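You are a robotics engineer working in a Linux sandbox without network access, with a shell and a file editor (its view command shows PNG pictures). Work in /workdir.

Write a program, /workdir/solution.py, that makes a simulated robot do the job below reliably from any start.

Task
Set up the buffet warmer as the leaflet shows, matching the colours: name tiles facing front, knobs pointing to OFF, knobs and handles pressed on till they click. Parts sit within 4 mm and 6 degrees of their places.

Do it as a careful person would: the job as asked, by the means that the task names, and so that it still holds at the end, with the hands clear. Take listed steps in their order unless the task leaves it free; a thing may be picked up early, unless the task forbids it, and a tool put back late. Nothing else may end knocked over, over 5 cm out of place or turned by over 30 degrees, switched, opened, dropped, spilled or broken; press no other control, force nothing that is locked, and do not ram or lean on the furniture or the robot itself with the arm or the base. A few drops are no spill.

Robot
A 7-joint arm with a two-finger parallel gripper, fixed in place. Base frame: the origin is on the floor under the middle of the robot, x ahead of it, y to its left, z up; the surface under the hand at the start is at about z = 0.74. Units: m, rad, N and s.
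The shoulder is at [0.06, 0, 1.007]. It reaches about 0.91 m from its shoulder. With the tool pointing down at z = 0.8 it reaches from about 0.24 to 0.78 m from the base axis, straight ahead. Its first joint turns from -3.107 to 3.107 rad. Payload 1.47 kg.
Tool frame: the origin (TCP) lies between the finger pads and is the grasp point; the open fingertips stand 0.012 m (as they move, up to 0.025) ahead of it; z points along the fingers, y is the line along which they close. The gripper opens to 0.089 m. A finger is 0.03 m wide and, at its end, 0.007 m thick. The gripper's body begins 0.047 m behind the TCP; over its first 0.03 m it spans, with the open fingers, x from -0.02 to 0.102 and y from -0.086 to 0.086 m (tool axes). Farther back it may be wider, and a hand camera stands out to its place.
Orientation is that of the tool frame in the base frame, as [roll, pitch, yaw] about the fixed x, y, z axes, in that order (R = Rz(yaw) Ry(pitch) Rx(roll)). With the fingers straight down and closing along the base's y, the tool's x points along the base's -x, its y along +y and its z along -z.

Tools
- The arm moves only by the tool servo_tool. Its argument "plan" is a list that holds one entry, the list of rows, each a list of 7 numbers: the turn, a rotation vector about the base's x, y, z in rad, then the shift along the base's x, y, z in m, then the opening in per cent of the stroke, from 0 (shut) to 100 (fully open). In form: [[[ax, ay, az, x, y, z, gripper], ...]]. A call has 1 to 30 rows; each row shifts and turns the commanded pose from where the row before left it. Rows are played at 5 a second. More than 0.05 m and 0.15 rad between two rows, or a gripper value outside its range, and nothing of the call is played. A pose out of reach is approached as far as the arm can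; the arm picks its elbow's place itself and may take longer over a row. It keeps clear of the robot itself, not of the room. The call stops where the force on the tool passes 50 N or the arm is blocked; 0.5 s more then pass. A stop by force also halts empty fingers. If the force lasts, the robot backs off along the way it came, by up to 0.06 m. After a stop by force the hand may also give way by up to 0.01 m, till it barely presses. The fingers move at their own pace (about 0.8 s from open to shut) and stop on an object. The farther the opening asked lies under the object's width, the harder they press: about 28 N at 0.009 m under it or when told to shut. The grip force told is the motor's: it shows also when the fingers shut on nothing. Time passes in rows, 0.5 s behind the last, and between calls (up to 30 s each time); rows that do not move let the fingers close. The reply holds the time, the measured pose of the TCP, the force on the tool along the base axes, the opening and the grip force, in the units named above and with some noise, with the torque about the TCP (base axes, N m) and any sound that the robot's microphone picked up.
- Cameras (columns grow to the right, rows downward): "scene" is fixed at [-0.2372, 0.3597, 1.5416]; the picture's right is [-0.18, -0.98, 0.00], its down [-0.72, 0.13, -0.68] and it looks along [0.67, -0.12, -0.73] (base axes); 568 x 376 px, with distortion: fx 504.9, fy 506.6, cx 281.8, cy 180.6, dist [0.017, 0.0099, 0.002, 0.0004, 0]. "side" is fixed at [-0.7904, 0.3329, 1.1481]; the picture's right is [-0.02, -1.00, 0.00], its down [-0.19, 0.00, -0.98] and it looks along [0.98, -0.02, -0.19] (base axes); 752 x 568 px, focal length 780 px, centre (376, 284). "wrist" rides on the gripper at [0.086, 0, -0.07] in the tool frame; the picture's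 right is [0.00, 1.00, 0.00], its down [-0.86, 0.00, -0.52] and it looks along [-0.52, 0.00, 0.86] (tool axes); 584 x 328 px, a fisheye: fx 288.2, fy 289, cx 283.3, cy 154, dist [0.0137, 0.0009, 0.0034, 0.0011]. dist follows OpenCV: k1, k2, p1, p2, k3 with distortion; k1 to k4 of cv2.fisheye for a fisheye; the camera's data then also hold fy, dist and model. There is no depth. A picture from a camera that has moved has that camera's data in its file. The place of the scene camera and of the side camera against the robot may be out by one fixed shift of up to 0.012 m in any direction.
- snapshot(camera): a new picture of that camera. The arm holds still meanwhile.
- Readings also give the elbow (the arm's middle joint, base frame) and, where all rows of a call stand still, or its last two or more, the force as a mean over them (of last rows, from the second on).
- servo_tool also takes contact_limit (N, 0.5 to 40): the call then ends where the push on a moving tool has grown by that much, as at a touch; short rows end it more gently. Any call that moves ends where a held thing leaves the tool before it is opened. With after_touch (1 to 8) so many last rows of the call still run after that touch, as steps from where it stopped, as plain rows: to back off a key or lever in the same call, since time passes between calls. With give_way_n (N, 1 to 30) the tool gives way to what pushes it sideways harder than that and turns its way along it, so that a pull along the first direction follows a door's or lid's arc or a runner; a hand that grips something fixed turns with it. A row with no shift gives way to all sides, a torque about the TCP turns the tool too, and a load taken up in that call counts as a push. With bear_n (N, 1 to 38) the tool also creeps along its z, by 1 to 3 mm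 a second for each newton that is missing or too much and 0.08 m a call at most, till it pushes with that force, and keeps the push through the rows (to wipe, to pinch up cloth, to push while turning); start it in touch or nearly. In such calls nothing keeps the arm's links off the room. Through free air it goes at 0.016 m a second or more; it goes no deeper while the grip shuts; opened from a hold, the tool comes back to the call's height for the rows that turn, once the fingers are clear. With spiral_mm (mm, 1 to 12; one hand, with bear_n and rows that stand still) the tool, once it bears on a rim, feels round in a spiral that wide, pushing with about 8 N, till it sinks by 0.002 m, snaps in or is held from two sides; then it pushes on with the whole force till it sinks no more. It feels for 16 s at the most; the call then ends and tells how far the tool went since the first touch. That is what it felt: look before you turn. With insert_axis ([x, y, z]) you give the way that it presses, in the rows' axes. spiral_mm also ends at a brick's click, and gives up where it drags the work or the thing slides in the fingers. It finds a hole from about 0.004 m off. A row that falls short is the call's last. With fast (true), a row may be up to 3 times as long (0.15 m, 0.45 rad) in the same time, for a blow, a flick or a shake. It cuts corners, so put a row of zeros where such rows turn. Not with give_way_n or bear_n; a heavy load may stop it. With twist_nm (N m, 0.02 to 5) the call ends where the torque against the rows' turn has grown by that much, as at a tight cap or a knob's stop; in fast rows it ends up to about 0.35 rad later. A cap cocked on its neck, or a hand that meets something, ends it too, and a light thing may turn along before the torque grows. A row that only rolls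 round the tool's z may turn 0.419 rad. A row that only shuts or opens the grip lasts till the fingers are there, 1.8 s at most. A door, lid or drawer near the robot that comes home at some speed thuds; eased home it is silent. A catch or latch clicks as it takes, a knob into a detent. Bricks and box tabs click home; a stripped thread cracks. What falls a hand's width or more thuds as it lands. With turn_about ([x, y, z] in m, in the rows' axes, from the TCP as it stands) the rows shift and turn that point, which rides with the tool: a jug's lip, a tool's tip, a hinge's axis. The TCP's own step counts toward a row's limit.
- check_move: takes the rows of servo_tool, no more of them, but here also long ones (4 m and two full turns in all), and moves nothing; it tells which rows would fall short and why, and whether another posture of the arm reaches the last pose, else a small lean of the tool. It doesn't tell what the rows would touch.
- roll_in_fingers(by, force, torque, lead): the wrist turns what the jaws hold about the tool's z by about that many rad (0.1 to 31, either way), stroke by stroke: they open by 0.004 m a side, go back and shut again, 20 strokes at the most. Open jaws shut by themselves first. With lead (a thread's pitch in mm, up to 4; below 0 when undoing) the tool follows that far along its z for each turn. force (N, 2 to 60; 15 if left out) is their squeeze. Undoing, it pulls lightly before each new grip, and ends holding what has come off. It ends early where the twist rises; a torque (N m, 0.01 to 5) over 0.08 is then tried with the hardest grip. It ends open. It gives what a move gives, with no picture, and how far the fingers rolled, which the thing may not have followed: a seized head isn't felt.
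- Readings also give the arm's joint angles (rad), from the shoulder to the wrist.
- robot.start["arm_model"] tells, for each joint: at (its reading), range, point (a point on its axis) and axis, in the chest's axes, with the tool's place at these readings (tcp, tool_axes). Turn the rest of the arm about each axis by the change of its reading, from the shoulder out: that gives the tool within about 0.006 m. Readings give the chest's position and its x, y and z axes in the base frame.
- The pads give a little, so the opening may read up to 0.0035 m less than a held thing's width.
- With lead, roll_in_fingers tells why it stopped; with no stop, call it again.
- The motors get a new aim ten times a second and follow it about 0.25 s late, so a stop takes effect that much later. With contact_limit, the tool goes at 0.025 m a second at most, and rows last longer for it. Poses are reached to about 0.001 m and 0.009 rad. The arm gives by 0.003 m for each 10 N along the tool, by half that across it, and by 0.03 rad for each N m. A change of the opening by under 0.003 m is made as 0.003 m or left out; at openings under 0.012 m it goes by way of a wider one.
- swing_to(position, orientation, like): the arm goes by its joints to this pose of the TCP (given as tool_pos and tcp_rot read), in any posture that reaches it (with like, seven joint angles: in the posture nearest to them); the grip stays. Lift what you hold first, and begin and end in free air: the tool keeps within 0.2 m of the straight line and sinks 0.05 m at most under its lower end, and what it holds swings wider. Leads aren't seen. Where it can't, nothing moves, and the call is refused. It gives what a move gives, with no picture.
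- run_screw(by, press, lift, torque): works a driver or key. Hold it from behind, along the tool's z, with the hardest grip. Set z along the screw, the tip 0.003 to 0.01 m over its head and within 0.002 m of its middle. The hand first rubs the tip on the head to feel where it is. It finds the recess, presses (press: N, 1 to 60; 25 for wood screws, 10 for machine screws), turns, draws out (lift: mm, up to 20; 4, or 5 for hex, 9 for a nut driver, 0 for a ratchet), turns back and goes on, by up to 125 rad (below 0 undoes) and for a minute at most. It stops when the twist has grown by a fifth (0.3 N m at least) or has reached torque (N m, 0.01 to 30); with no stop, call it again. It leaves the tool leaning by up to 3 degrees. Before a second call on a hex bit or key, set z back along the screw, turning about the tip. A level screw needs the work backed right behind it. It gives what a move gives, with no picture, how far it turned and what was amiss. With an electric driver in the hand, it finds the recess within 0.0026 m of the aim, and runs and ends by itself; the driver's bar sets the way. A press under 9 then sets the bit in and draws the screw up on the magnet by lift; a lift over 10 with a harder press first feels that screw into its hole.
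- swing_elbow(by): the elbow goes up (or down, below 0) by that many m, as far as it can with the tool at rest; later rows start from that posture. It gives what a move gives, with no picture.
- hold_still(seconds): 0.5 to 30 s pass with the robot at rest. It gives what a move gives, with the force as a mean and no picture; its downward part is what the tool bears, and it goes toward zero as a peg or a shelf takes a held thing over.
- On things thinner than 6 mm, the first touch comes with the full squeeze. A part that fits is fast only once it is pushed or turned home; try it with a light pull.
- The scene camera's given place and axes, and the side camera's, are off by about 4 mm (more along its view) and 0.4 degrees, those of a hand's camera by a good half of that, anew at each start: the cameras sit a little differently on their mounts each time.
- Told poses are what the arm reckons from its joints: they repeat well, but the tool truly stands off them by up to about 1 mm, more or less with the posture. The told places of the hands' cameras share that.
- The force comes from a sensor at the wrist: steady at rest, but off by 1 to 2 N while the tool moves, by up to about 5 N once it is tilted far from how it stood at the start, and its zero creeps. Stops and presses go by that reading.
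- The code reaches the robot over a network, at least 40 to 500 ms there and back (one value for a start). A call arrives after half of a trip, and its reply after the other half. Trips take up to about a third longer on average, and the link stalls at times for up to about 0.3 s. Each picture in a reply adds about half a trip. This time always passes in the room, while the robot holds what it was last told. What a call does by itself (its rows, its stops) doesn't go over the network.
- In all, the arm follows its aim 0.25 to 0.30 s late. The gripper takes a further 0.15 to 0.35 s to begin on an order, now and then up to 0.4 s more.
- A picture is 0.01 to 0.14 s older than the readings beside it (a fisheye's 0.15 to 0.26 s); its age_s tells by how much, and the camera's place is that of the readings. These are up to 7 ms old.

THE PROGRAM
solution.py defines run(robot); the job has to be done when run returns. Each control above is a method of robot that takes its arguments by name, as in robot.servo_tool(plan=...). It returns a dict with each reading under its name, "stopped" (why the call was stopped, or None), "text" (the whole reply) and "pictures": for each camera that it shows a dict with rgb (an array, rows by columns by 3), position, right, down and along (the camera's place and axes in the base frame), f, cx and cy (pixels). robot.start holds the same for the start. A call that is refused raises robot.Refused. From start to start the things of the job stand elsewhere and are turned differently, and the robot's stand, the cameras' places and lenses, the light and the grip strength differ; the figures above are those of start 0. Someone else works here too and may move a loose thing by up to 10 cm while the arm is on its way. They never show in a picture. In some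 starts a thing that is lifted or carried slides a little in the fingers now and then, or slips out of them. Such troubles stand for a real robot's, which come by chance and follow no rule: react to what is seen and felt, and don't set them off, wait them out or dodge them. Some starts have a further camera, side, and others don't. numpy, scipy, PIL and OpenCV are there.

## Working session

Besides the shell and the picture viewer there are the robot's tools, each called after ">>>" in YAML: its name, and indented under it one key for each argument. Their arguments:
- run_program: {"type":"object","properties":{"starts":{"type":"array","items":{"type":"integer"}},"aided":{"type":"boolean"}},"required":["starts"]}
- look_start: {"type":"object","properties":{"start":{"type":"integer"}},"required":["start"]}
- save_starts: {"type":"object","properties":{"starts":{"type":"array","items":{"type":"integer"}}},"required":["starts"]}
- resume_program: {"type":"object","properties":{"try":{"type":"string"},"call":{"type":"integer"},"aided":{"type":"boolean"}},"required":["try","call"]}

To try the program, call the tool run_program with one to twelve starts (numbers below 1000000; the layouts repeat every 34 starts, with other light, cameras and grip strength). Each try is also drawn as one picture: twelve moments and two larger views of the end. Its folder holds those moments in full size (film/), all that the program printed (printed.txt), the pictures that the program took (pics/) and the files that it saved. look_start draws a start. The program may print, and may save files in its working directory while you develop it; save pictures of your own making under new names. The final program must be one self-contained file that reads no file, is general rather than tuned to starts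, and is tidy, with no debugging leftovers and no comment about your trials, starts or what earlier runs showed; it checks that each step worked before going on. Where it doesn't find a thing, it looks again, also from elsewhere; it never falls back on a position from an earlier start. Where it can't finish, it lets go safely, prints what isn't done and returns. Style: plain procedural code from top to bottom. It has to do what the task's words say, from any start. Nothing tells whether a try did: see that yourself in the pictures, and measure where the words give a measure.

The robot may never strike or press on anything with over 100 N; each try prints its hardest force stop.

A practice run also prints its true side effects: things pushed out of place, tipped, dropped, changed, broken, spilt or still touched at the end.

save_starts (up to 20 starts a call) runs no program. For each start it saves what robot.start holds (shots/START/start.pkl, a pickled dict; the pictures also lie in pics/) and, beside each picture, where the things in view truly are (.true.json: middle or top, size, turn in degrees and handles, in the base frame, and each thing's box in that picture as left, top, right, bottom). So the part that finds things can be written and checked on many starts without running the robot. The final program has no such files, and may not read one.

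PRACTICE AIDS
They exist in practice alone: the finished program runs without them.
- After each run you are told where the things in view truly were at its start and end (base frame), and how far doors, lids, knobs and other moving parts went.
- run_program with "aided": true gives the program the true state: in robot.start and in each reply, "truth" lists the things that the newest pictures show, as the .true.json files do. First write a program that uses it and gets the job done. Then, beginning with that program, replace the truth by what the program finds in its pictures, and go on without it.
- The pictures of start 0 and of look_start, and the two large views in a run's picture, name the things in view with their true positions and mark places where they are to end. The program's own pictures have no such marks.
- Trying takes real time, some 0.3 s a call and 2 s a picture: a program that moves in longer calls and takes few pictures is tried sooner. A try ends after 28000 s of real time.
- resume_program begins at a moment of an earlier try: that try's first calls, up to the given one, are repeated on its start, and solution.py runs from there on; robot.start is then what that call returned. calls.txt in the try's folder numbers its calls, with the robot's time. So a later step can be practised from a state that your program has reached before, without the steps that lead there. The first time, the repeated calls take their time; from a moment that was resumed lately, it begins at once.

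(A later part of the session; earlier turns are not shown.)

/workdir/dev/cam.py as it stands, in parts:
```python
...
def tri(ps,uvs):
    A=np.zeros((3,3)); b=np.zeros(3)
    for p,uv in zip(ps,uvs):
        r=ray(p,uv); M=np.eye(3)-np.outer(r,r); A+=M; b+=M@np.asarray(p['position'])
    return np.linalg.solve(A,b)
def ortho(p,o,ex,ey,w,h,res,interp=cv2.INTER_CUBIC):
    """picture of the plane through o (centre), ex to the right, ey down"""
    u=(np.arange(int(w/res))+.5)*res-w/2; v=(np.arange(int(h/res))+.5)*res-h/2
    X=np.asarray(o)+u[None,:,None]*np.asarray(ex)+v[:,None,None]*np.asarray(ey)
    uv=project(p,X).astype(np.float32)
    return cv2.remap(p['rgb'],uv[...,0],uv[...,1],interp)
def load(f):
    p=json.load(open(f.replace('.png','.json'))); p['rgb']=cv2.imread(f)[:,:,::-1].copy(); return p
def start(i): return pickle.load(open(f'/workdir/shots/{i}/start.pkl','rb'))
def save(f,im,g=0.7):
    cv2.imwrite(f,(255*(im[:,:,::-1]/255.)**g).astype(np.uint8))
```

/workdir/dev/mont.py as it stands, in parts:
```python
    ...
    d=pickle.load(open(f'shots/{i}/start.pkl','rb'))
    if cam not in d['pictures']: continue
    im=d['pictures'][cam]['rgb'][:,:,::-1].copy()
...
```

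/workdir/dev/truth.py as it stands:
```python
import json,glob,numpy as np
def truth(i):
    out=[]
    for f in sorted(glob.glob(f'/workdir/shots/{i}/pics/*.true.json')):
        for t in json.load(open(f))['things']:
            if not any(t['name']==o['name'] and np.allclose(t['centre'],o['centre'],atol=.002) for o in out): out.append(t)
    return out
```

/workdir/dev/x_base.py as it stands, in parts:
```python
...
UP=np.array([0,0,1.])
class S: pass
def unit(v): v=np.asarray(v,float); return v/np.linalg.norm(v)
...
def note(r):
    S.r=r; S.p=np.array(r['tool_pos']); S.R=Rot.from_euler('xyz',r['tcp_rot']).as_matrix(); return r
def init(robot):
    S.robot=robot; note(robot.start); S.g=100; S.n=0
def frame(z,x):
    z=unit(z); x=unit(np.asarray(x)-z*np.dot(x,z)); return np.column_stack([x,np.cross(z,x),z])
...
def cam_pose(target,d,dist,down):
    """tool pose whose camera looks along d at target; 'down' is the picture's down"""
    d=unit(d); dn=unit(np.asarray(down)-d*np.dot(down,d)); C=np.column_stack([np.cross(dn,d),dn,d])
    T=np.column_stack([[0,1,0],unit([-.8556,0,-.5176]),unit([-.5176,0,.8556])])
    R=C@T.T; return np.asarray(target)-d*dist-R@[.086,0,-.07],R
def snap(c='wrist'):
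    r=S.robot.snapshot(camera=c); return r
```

View /workdir/runs/004_start1/film.png

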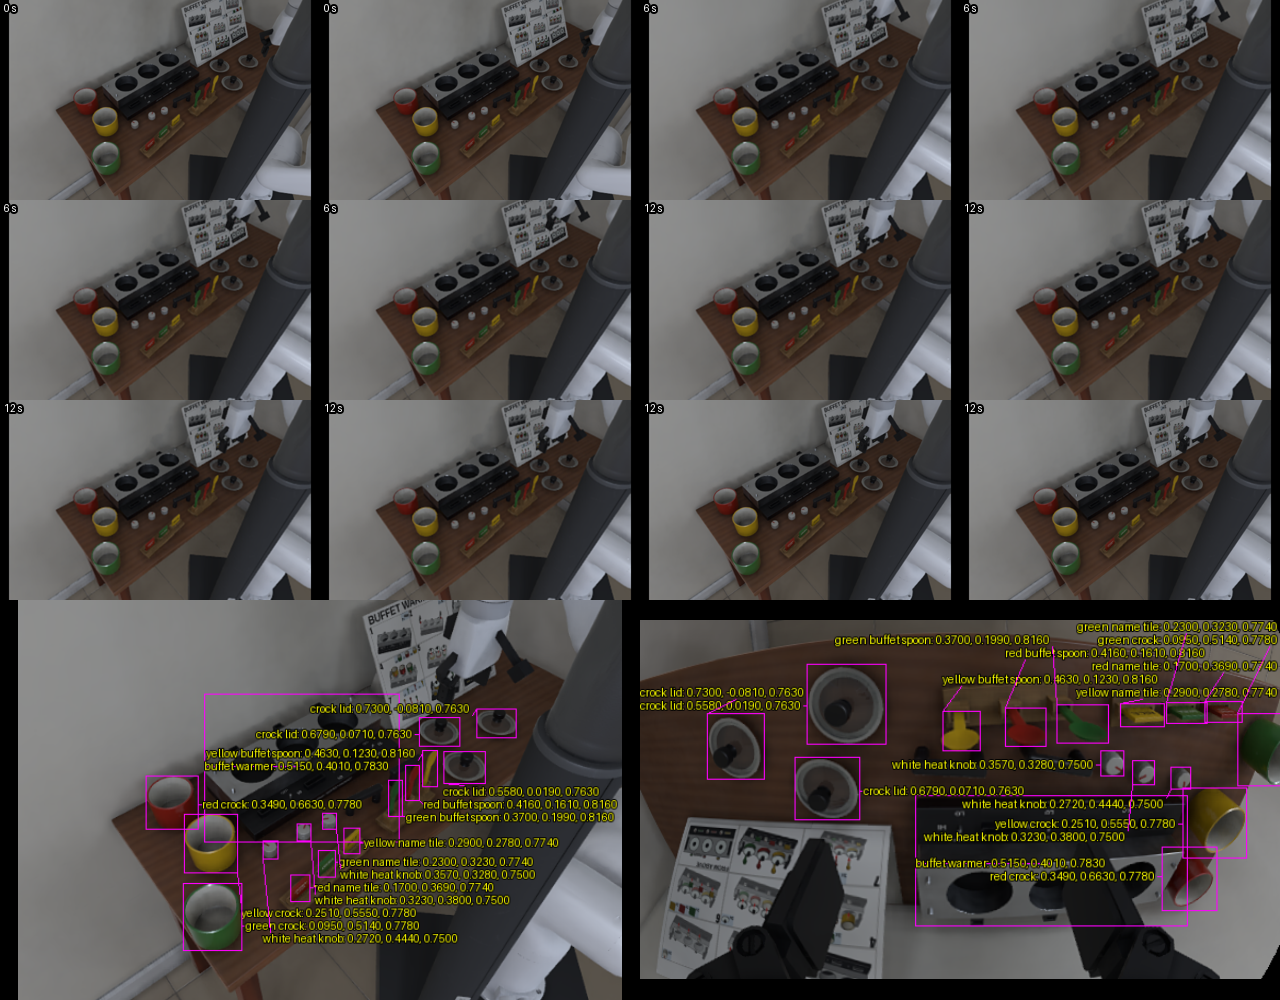

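```bash
cd /workdir; cat >> dev/x_base.py <<'E'
def load_arm(st):
    m=st['arm_model']; S.q0=np.array(m['at']); S.lim=np.array(m['range']); S.ax=np.array([unit(a) for a in m['axis']])
    c=np.array(st['chest position']); S.pt=np.array(m['point'])+c; S.tcp=np.array(m['tcp'])+c
    u,_,v=np.linalg.svd(np.array(m['tool_axes']).T); S.tR=u@v
def fk(q):
    R=np.eye(3); t=np.zeros(3); P=np.zeros((7,3)); A=np.zeros((7,3))
    for i in range(7):
        P[i]=R@S.pt[i]+t; A[i]=R@S.ax[i]
        Ri=cv2.Rodrigues(A[i]*(q[i]-S.q0[i]))[0]; R=Ri@R; t=Ri@(t-P[i])+P[i]
    return R@S.tcp+t,R@S.tR,P,A
def ik(p,R):
    best=None
    for q7 in (0,-2,2):
        q=np.array([np.arctan2(p[1],p[0]-.06),0.2,0,1.5,0,1.2,q7])
        for it in range(60):
            x,Q,P,A=fk(q); e=np.r_[p-x,.3*Rot.from_matrix(R@Q.T).as_rotvec()]
            J=np.vstack([np.cross(A,x-P).T,.3*A.T]); Ji=J.T@np.linalg.inv(J@J.T+1e-4*np.eye(6))
            g=np.zeros(7); g[2]=-.3*q[2]*(it<45)
            dq=Ji@e+(np.eye(7)-Ji@J)@g; q=q+dq*min(1,.5/max(abs(dq).max(),1e-9))
            q[6]=(q[6]+np.pi)%(2*np.pi)-np.pi
            q=np.clip(q,S.lim[:,0]+.05,S.lim[:,1]-.05)
        c=np.linalg.norm(e)
        if best is None or c<best[0]-1e-4: best=(c,q)
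    return best
def eul(R): return Rot.from_matrix(R).as_euler('xyz').tolist()
def swing(p,R):
    c,q=ik(np.asarray(p,float),R)
    try:
        r=note(S.robot.swing_to(position=list(map(float,p)),orientation=eul(R),like=q.tolist()))
    except S.robot.Refused as e:
        print('refused',e,c,q.round(2)); return None
    print('swing',round(c,4),q.round(2),'err',np.round(S.p-p,4),'q',r['joint angles'],r['stopped'],r['time_s'])
    return r
E
cat dev/x_base.py > solution.py; cat >> solution.py <<'E'
def run(robot):
    init(robot); load_arm(robot.start)
    W=np.array([.515,.401,.74]); a=np.radians(-45); ex=np.array([np.cos(a),np.sin(a),0]); ey=np.cross(UP,ex)
    R0=frame(-UP,ey)
    swing([.45,.1,1.1],R0); snap()
    # leaflet
    BL=np.array([.6706,.18,.75]); u=unit([.09,.10,.275]); n=np.cross(ex,u)
    for s,v,dist in [(.21,.15,.33),(.11,.20,.22),(.28,.20,.22),(.28,.10,.22),(.12,.10,.22)]:
        c=BL+ex*s+u*v
        d=unit(-n+np.array([0,0,-.5]))
        p,R=cam_pose(c,d,dist,-UP)
        print(p); swing(p,R); snap()
    swing([.45,.1,1.1],R0)
    for s in (-.15,0,.15):
        for t,dist,d in [(-.03,.25,[0,0,-1]),(-.07,.17,[0,0,-1]),(0.04,.2,[0,0,-1]),(-.03,.24,ey*.6-UP)]:
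            p,R=cam_pose(W+ex*s+ey*t+UP*.07,d,dist,-ey)
            print(p); swing(p,R); snap()
E
```

```text
(no output)
```

>>> run_program:
  starts: [1]

```text
start 1: the program ran to its end; ended at 53 s after 37 calls; force stops 0; side effects: none; picture: runs/005_start1/film.png
truly, at the start (base frame, m): buffet warmer middle [0.515, 0.401, 0.783], turned -45.0 degrees; yellow crock middle [0.251, 0.555, 0.778], turned 55.0 degrees; crock lid middle [0.558, 0.019, 0.763], turned 46.0 degrees; yellow name tile middle [0.29, 0.278, 0.774], turned -37.0 degrees; yellow buffet spoon middle [0.463, 0.123, 0.816], turned -39.0 degrees; red crock middle [0.349, 0.663, 0.778], turned -125.0 degrees; crock lid middle [0.73, -0.081, 0.763], turned 17.0 degrees; red name tile middle [0.17, 0.369, 0.774], turned -37.0 degrees; red buffet spoon middle [0.416, 0.161, 0.816], turned -39.0 degrees; green crock middle [0.095, 0.514, 0.778], turned -60.0 degrees; crock lid middle [0.679, 0.071, 0.763], turned 45.0 degrees; green name tile middle [0.23, 0.323, 0.774], turned -37.0 degrees; green buffet spoon middle [0.37, 0.199, 0.816], turned -39.0 degrees; white heat knob middle [0.272, 0.444, 0.75], turned -27.0 degrees; white heat knob middle [0.323, 0.38, 0.75], turned -106.0 degrees; white heat knob middle [0.357, 0.328, 0.75], turned 19.0 degrees
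truly, at the end (base frame, m): buffet warmer middle [0.515, 0.401, 0.783], turned -45.0 degrees; yellow crock middle [0.251, 0.555, 0.778], turned 55.0 degrees; crock lid middle [0.558, 0.019, 0.763], turned 46.0 degrees; yellow name tile middle [0.29, 0.278, 0.774], turned -37.0 degrees; yellow buffet spoon middle [0.463, 0.123, 0.816], turned -39.0 degrees; red crock middle [0.349, 0.663, 0.778], turned -125.0 degrees; crock lid middle [0.73, -0.081, 0.763], turned 17.0 degrees; red name tile middle [0.17, 0.369, 0.774], turned -37.0 degrees; red buffet spoon middle [0.416, 0.161, 0.816], turned -39.0 degrees; green crock middle [0.095, 0.514, 0.778], turned -60.0 degrees; crock lid middle [0.679, 0.071, 0.763], turned 45.0 degrees; green name tile middle [0.23, 0.323, 0.774], turned -37.0 degrees; green buffet spoon middle [0.37, 0.199, 0.816], turned -39.0 degrees; white heat knob middle [0.272, 0.444, 0.75], turned -27.0 degrees; white heat knob middle [0.323, 0.38, 0.75], turned -106.0 degrees; white heat knob middle [0.357, 0.328, 0.75], turned 19.0 degrees
05222261 0.89752679]
swing 0.0 [-0.16  0.51  0.    1.95  1.91  0.98 -2.48] err [-0.0002  0.0004 -0.0005] q [-0.166, 0.511, 0.012, 1.951, 1.908, 0.976, -2.485] None 15.1
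swing 0.0 [ 0.25 -0.25  0.    1.92  0.    1.47 -0.53] err [-0.0001  0.0001  0.0003] q [0.243, -0.253, 0.005, 1.923, 0.005, 1.468, -0.538] None 18.8
[0.36131011 0.45944214 0.95559237]
swing 0.0 [ 1.    0.    0.    2.29 -0.34  0.33  0.5 ] err [-0.0005  0.0004  0.0004] q [0.883, 0.0, 0.113, 2.29, -0.333, 0.335, 0.497] None 21.2
[0.33302584 0.43115787 0.87559237]
swing 0.0 [ 0.94  0.07 -0.    2.45 -0.77  0.12  0.91] err [ 0.0003 -0.0003  0.0003] q [0.878, 0.066, 0.059, 2.454, -0.803, 0.113, 0.934] None 23.2
[0.41080759 0.50893962 0.90559237]
swing 0.0 [ 0.96  0.29 -0.    2.07 -0.36  0.26  0.5 ] err [0.0004 0.0003 0.0003] q [0.953, 0.293, 0.007, 2.072, -0.375, 0.255, 0.515] None 25.1
[0.31574485 0.41387688 0.90705291]
swing 0.0001 [-0.81 -1.97  1.3   2.63 -0.71 -1.39  2.25] err [ 0.0005 -0.0003 -0.0002] q [-0.764, -1.841, 1.354, 2.653, -0.721, -1.3, 2.133] None 30.4
[0.46737613 0.35337613 0.95559237]
swing 0.0 [ 0.72 -0.04 -0.    2.35  0.13  0.29 -0.18] err [ 0.0003  0.0002 -0.0004] q [0.532, -0.035, 0.183, 2.344, 0.147, 0.291, -0.19] None 35.1
[0.43909186 0.32509186 0.87559237]
swing 0.0 [ 0.76  0.03  0.    2.54  0.41  0.03 -0.43] err [-0.0001  0.0002  0.    ] q [0.553, 0.033, 0.211, 2.543, 0.414, 0.021, -0.436] None 36.9
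[0.5168736  0.4028736  0.90559237]
swing 0.0 [ 0.73  0.26  0.    2.13  0.14  0.21 -0.19] err [-0.0001 -0.0001  0.0001] q [0.658, 0.264, 0.066, 2.129, 0.089, 0.209, -0.148] None 38.8
[0.42181086 0.30781086 0.90705291]
swing 0.0 [ 0.61  0.18 -0.    2.84 -0.19 -0.96  0.03] err [-0.0003 -0.0002 -0.0006] q [0.586, 0.18, 0.019, 2.838, -0.194, -0.96, 0.024] None 41.6
[0.57344214 0.24731011 0.95559237]
swing 0.0 [ 0.43  0.07  0.    2.19  0.47  0.41 -0.75] err [-0.0003  0.0008  0.0004] q [0.407, 0.072, 0.021, 2.187, 0.475, 0.41, -0.754] None 44.8
[0.54515787 0.21902584 0.87559237]
swing 0.0 [ 0.45  0.13  0.    2.34  0.86  0.23 -1.13] err [-0.0007 -0.0005 -0.0004] q [0.351, 0.129, 0.098, 2.346, 0.846, 0.225, -1.131] None 46.8
[0.62293962 0.29680759 0.90559237]
swing 0.0 [ 0.48  0.35  0.    1.97  0.49  0.34 -0.74] err [ 0.0005 -0.0004  0.0004] q [0.497, 0.351, -0.021, 1.965, 0.515, 0.347, -0.752] None 48.7
[0.52787688 0.20174485 0.90705291]
swing 0.0 [ 0.31 -0.01 -0.    2.49  2.25  0.55 -2.57] err [-0.0003 -0.      0.0005] q [0.325, -0.016, -0.012, 2.491, 2.258, 0.546, -2.569] None 52.2
```

```bash
cd /workdir; cat > dev/grid.py <<'E'
import sys,cv2,glob,numpy as np,os
# grid.py out cols scale files...
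out,n,sc=sys.argv[1],int(sys.argv[2]),float(sys.argv[3]); ims=[]
for f in sys.argv[4:]:
    im=cv2.imread(f); 
    g=min(1,np.log(.42)/np.log(max(im.mean(),5)/255)); im=(255*(im/255.)**g).astype(np.uint8)
    im=cv2.resize(im,None,fx=sc,fy=sc,interpolation=cv2.INTER_CUBIC if sc>=1 else cv2.INTER_AREA)
    cv2.putText(im,os.path.basename(f)[:-4],(3,14),0,0.45,(0,255,255),1); ims.append(im)
h=max(i.shape[0] for i in ims); w=max(i.shape[1] for i in ims)
M=np.zeros((h*((len(ims)+n-1)//n),w*n,3),np.uint8)
for k,im in enumerate(ims): M[(k//n)*h:(k//n)*h+im.shape[0],(k%n)*w:(k%n)*w+im.shape[1]]=im
cv2.imwrite(out,M)
E
F=($(ls runs/005_start1/pics/*wrist.png)); python3 dev/grid.py view/a.png 2 1.5 ${F[@]:1:6};  python3 dev/grid.py view/b.png 3 1 ${F[@]:7:12}
```

```text
(no output)
```

View /workdir/view/a.png

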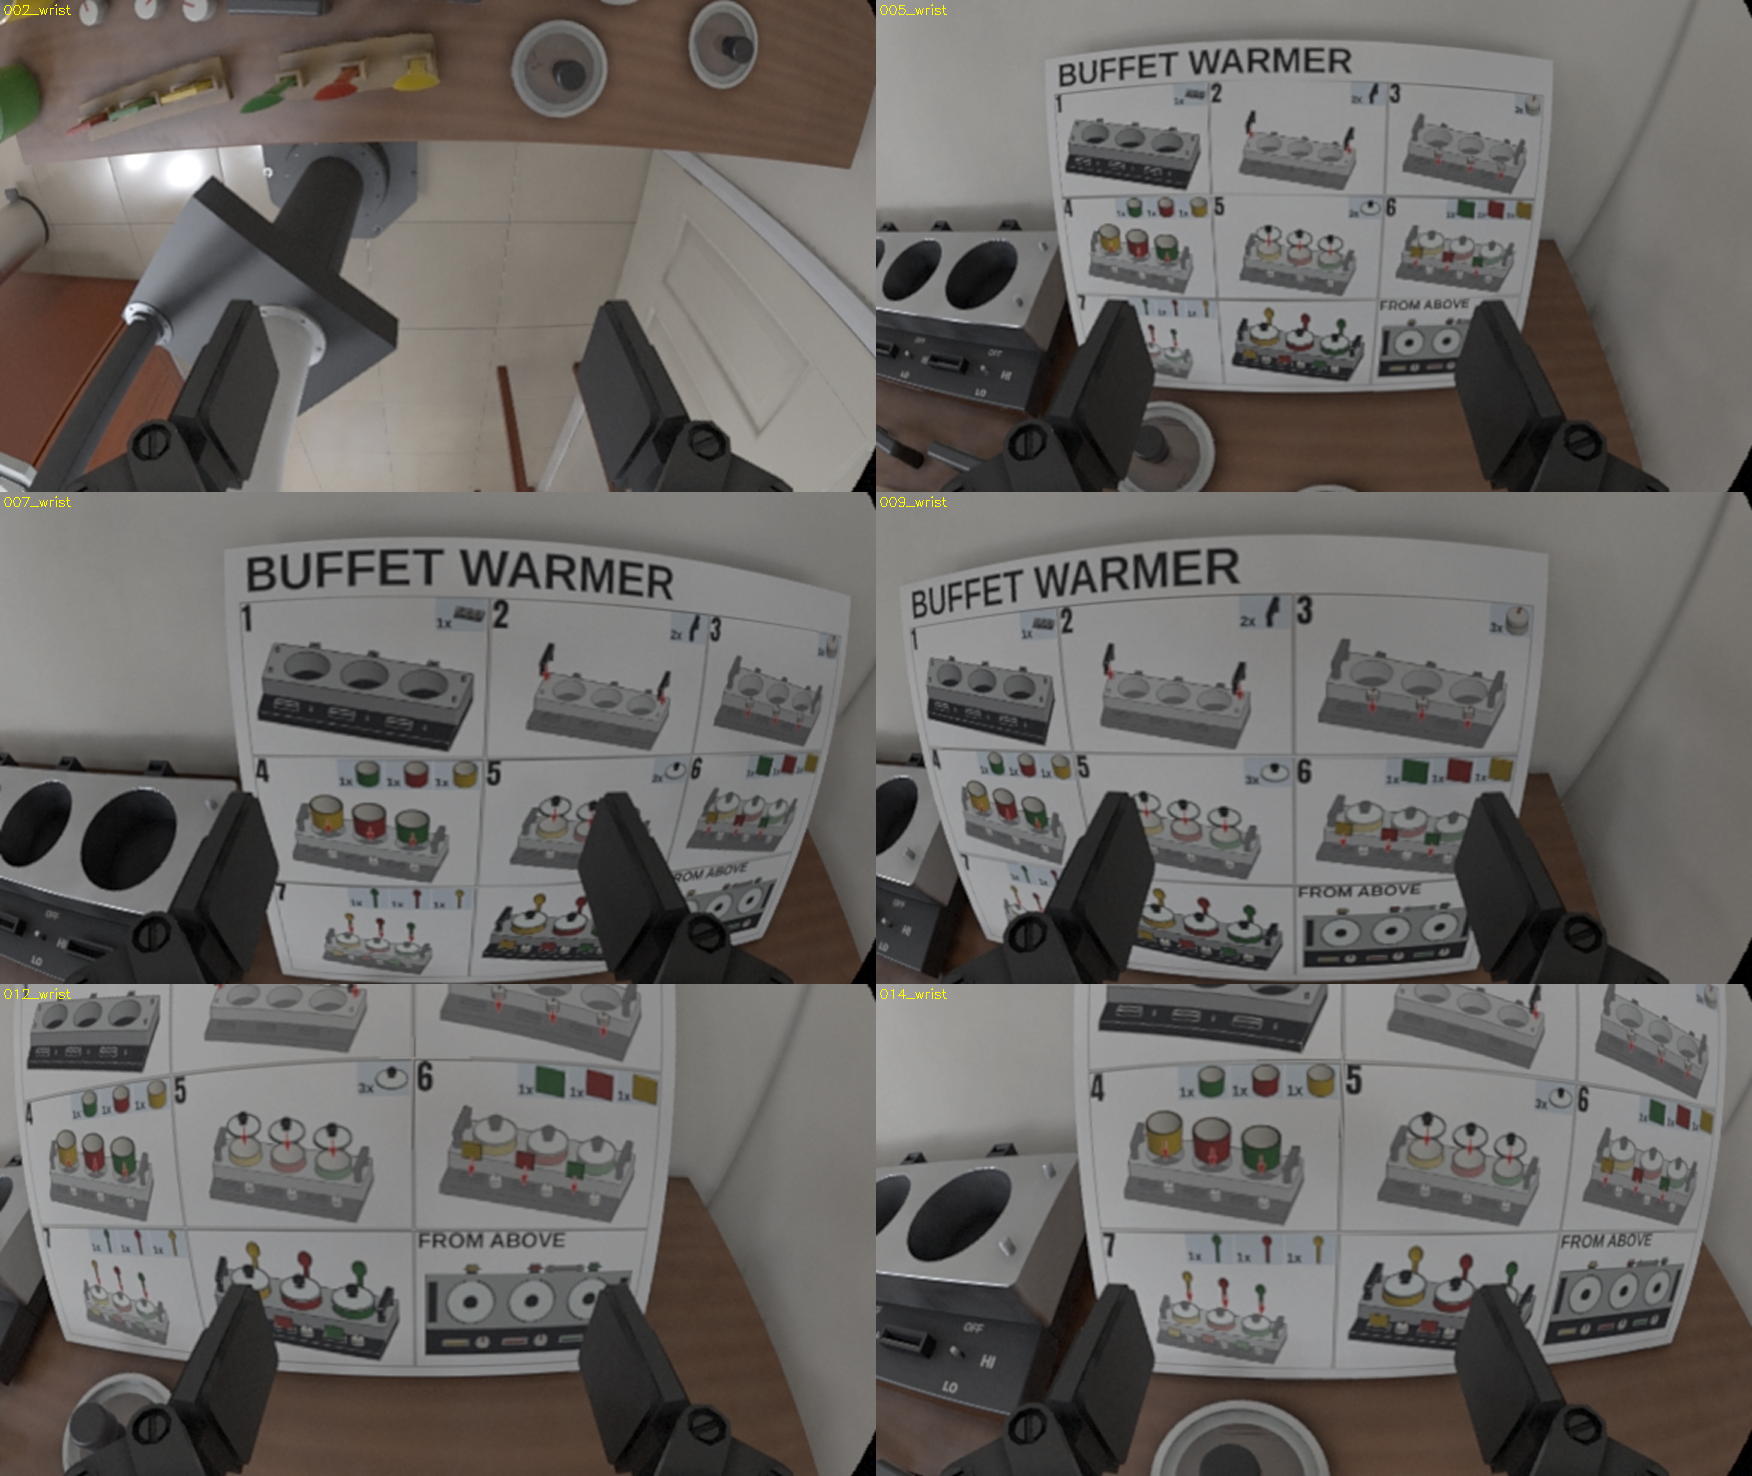

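View /workdir/view/b.png

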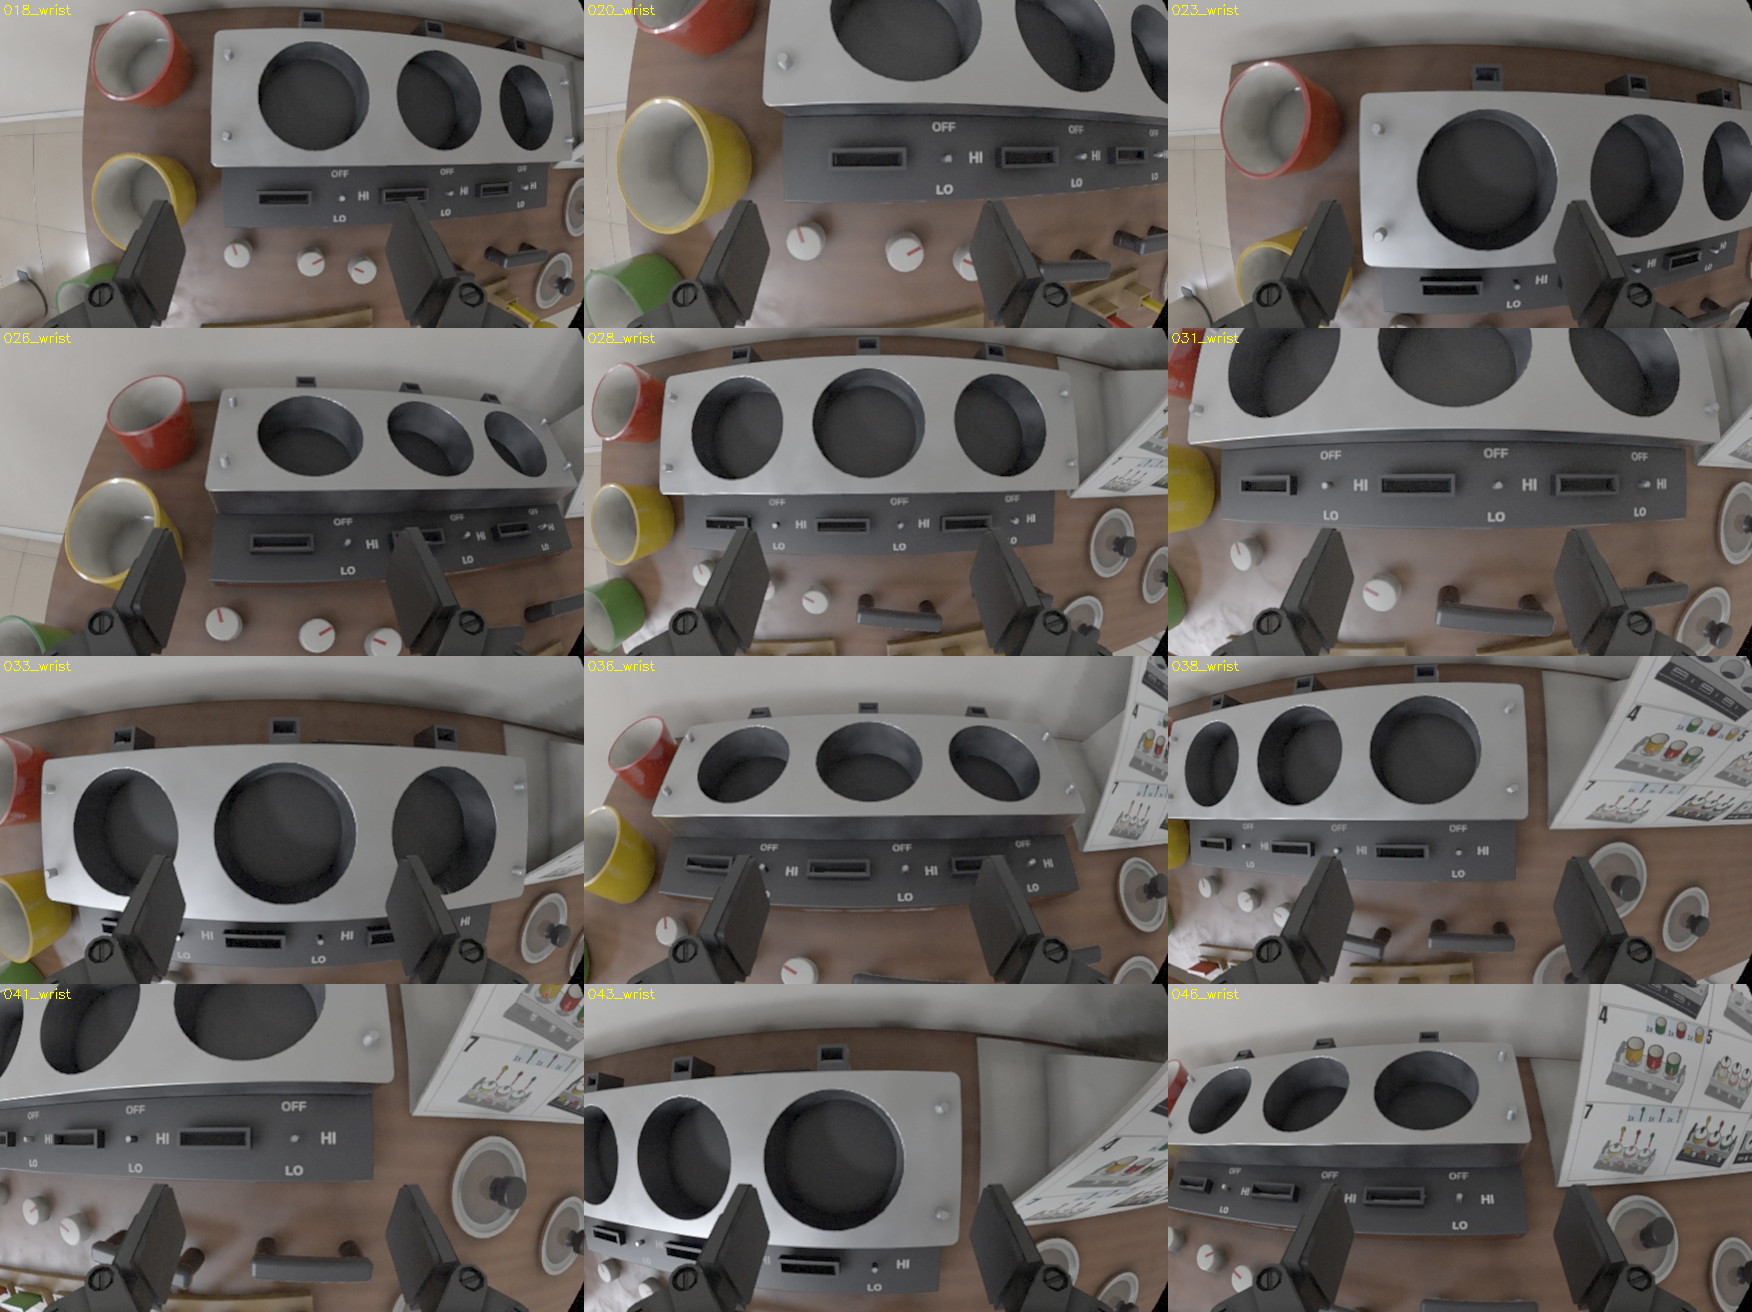

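```bash
cd /workdir; cat > dev/t1.py <<'E'
import sys,glob; sys.path.insert(0,'/workdir/dev')
from cam import *
from scipy.optimize import least_squares
from scipy.spatial.transform import Rotation as Rot
from scipy.ndimage import map_coordinates, gaussian_filter
F=sorted(glob.glob('runs/005_start1/pics/*wrist.png')); P=[load(f) for f in F[7:19]]
W=np.array([.515,.401,0]); a=np.radians(-45); ex=np.array([np.cos(a),np.sin(a),0]); ey=np.array([-ex[1],ex[0],0]); B=np.array([ex,ey,[0,0,1]])
def L(X): return ((X-W)@B.T*1000).round(1)
T=lambda *a: L(tri([P[i] for i,_ in a],[(u-584*(i%3),v-328*(i//3)) for i,(u,v) in a]))
print('peg LB',T((0,(229,55)),(2,(1378,129)),(3,(233,400)),(6,(49,789))))
print('peg LF',T((0,(226,135)),(2,(1379,235)),(3,(223,461)),(6,(52,873)),(1,(784,61))))
print('peg RB',T((8,(1511,708)),(10,(942,1108)),(11,(1502,1055)),(6,(519,786))))
print('peg RF',T((8,(1512,788)),(10,(943,1214)),(11,(1511,1113)),(6,(518,871))))
print('shaft L',T((0,(342,198)),(1,(947,158)),(3,(347,541)),(5,(1326,485))))
print('shaft M',T((4,(900,525)),(5,(1499,485)),(7,(905,868)),(6,(320,940))))
print('shaft R',T((8,(1458,852)),(9,(295,1138)),(11,(1459,1196)),(10,(874,1267))))
print('LO M',T((4,(900,547)),(5,(1496,517)),(7,(905,897)),(6,(319,959))))
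print('slot M',T((4,(843,525)),(5,(1417,484)),(7,(838,867)),(6,(254,940))))
print('holder M',T((4,(868,344)),(7,(868,707)),(6,(284,725))))
print('corner FL',T((0,(211,163)),(1,(763,103)),(2,(1364,263)),(3,(206,489))))
print('corner BR',T((8,(1523,685)),(10,(958,1074)),(11,(1513,1044))))
E
python3 dev/t1.py
```

```text
peg LB [-198.4   57.2  821.2]
peg LF [-199.5  -14.6  819.7]
peg RB [201.4  60.2 819.9]
peg RF [201.2 -12.  821.4]
shaft L [-93.1 -72.7 782.2]
shaft M [ 32.  -71.7 780.7]
shaft R [156.6 -70.5 780.6]
LO M [ 32.3 -95.4 772.6]
slot M [-24.8 -71.  781.7]
holder M [  1.   99.4 811.9]
corner FL [-213.2  -38.8  815. ]
corner BR [216.2  85.5 814.3]
```

```bash
cd /workdir; python3 - <<'E'
import sys; sys.path.insert(0,'/workdir/dev')
from truth import *
from cam import *
for i in range(34):
    T=truth(i)
    for k in ('tile','spoon'):
        y=[t['yaw'] for t in T if k in t['name']]
        if max(y)-min(y)>1: print(i,k,y)
    for t in T:
        if t['tilt']!=0 or t['foot_top_z'][0] not in (.74,.752): print(i,t)
    s={(t['name'].split()[-1],tuple(t['size'])) for t in T}
    if i==0: s0=s
    elif s!=s0: print(i,s-s0)
# top-down maps from the side camera
ims=[]
for i in range(34):
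    T=truth(i); w=[t for t in T if t['name']=='buffet warmer'][0]
    d=start(i); a=np.radians(-45); ex=np.array([np.cos(a),np.sin(a),0]); ey=np.array([-ex[1],ex[0],0])
    p=d['pictures']['side']
    if p['position'][2]<1.4: p=d['pictures']['scene']
    o=np.array(w['centre'][:2]+[.76])+ex*.13-ey*.1
    im=ortho(p,o,ex,-ey,1.15,.55,.00205); im=(255*(im/255.)**.65).astype(np.uint8)
    cv2.putText(im,str(i),(5,20),0,0.7,(255,255,0),2); ims.append(im)
ims+=[ims[0]*0]*2
for k in range(2):
    save(f'view/m{k}.png',np.vstack([np.hstack(ims[18*k+3*r:18*k+3*r+3]) for r in range(6)]),1)
E
```

```text
(no output)
```

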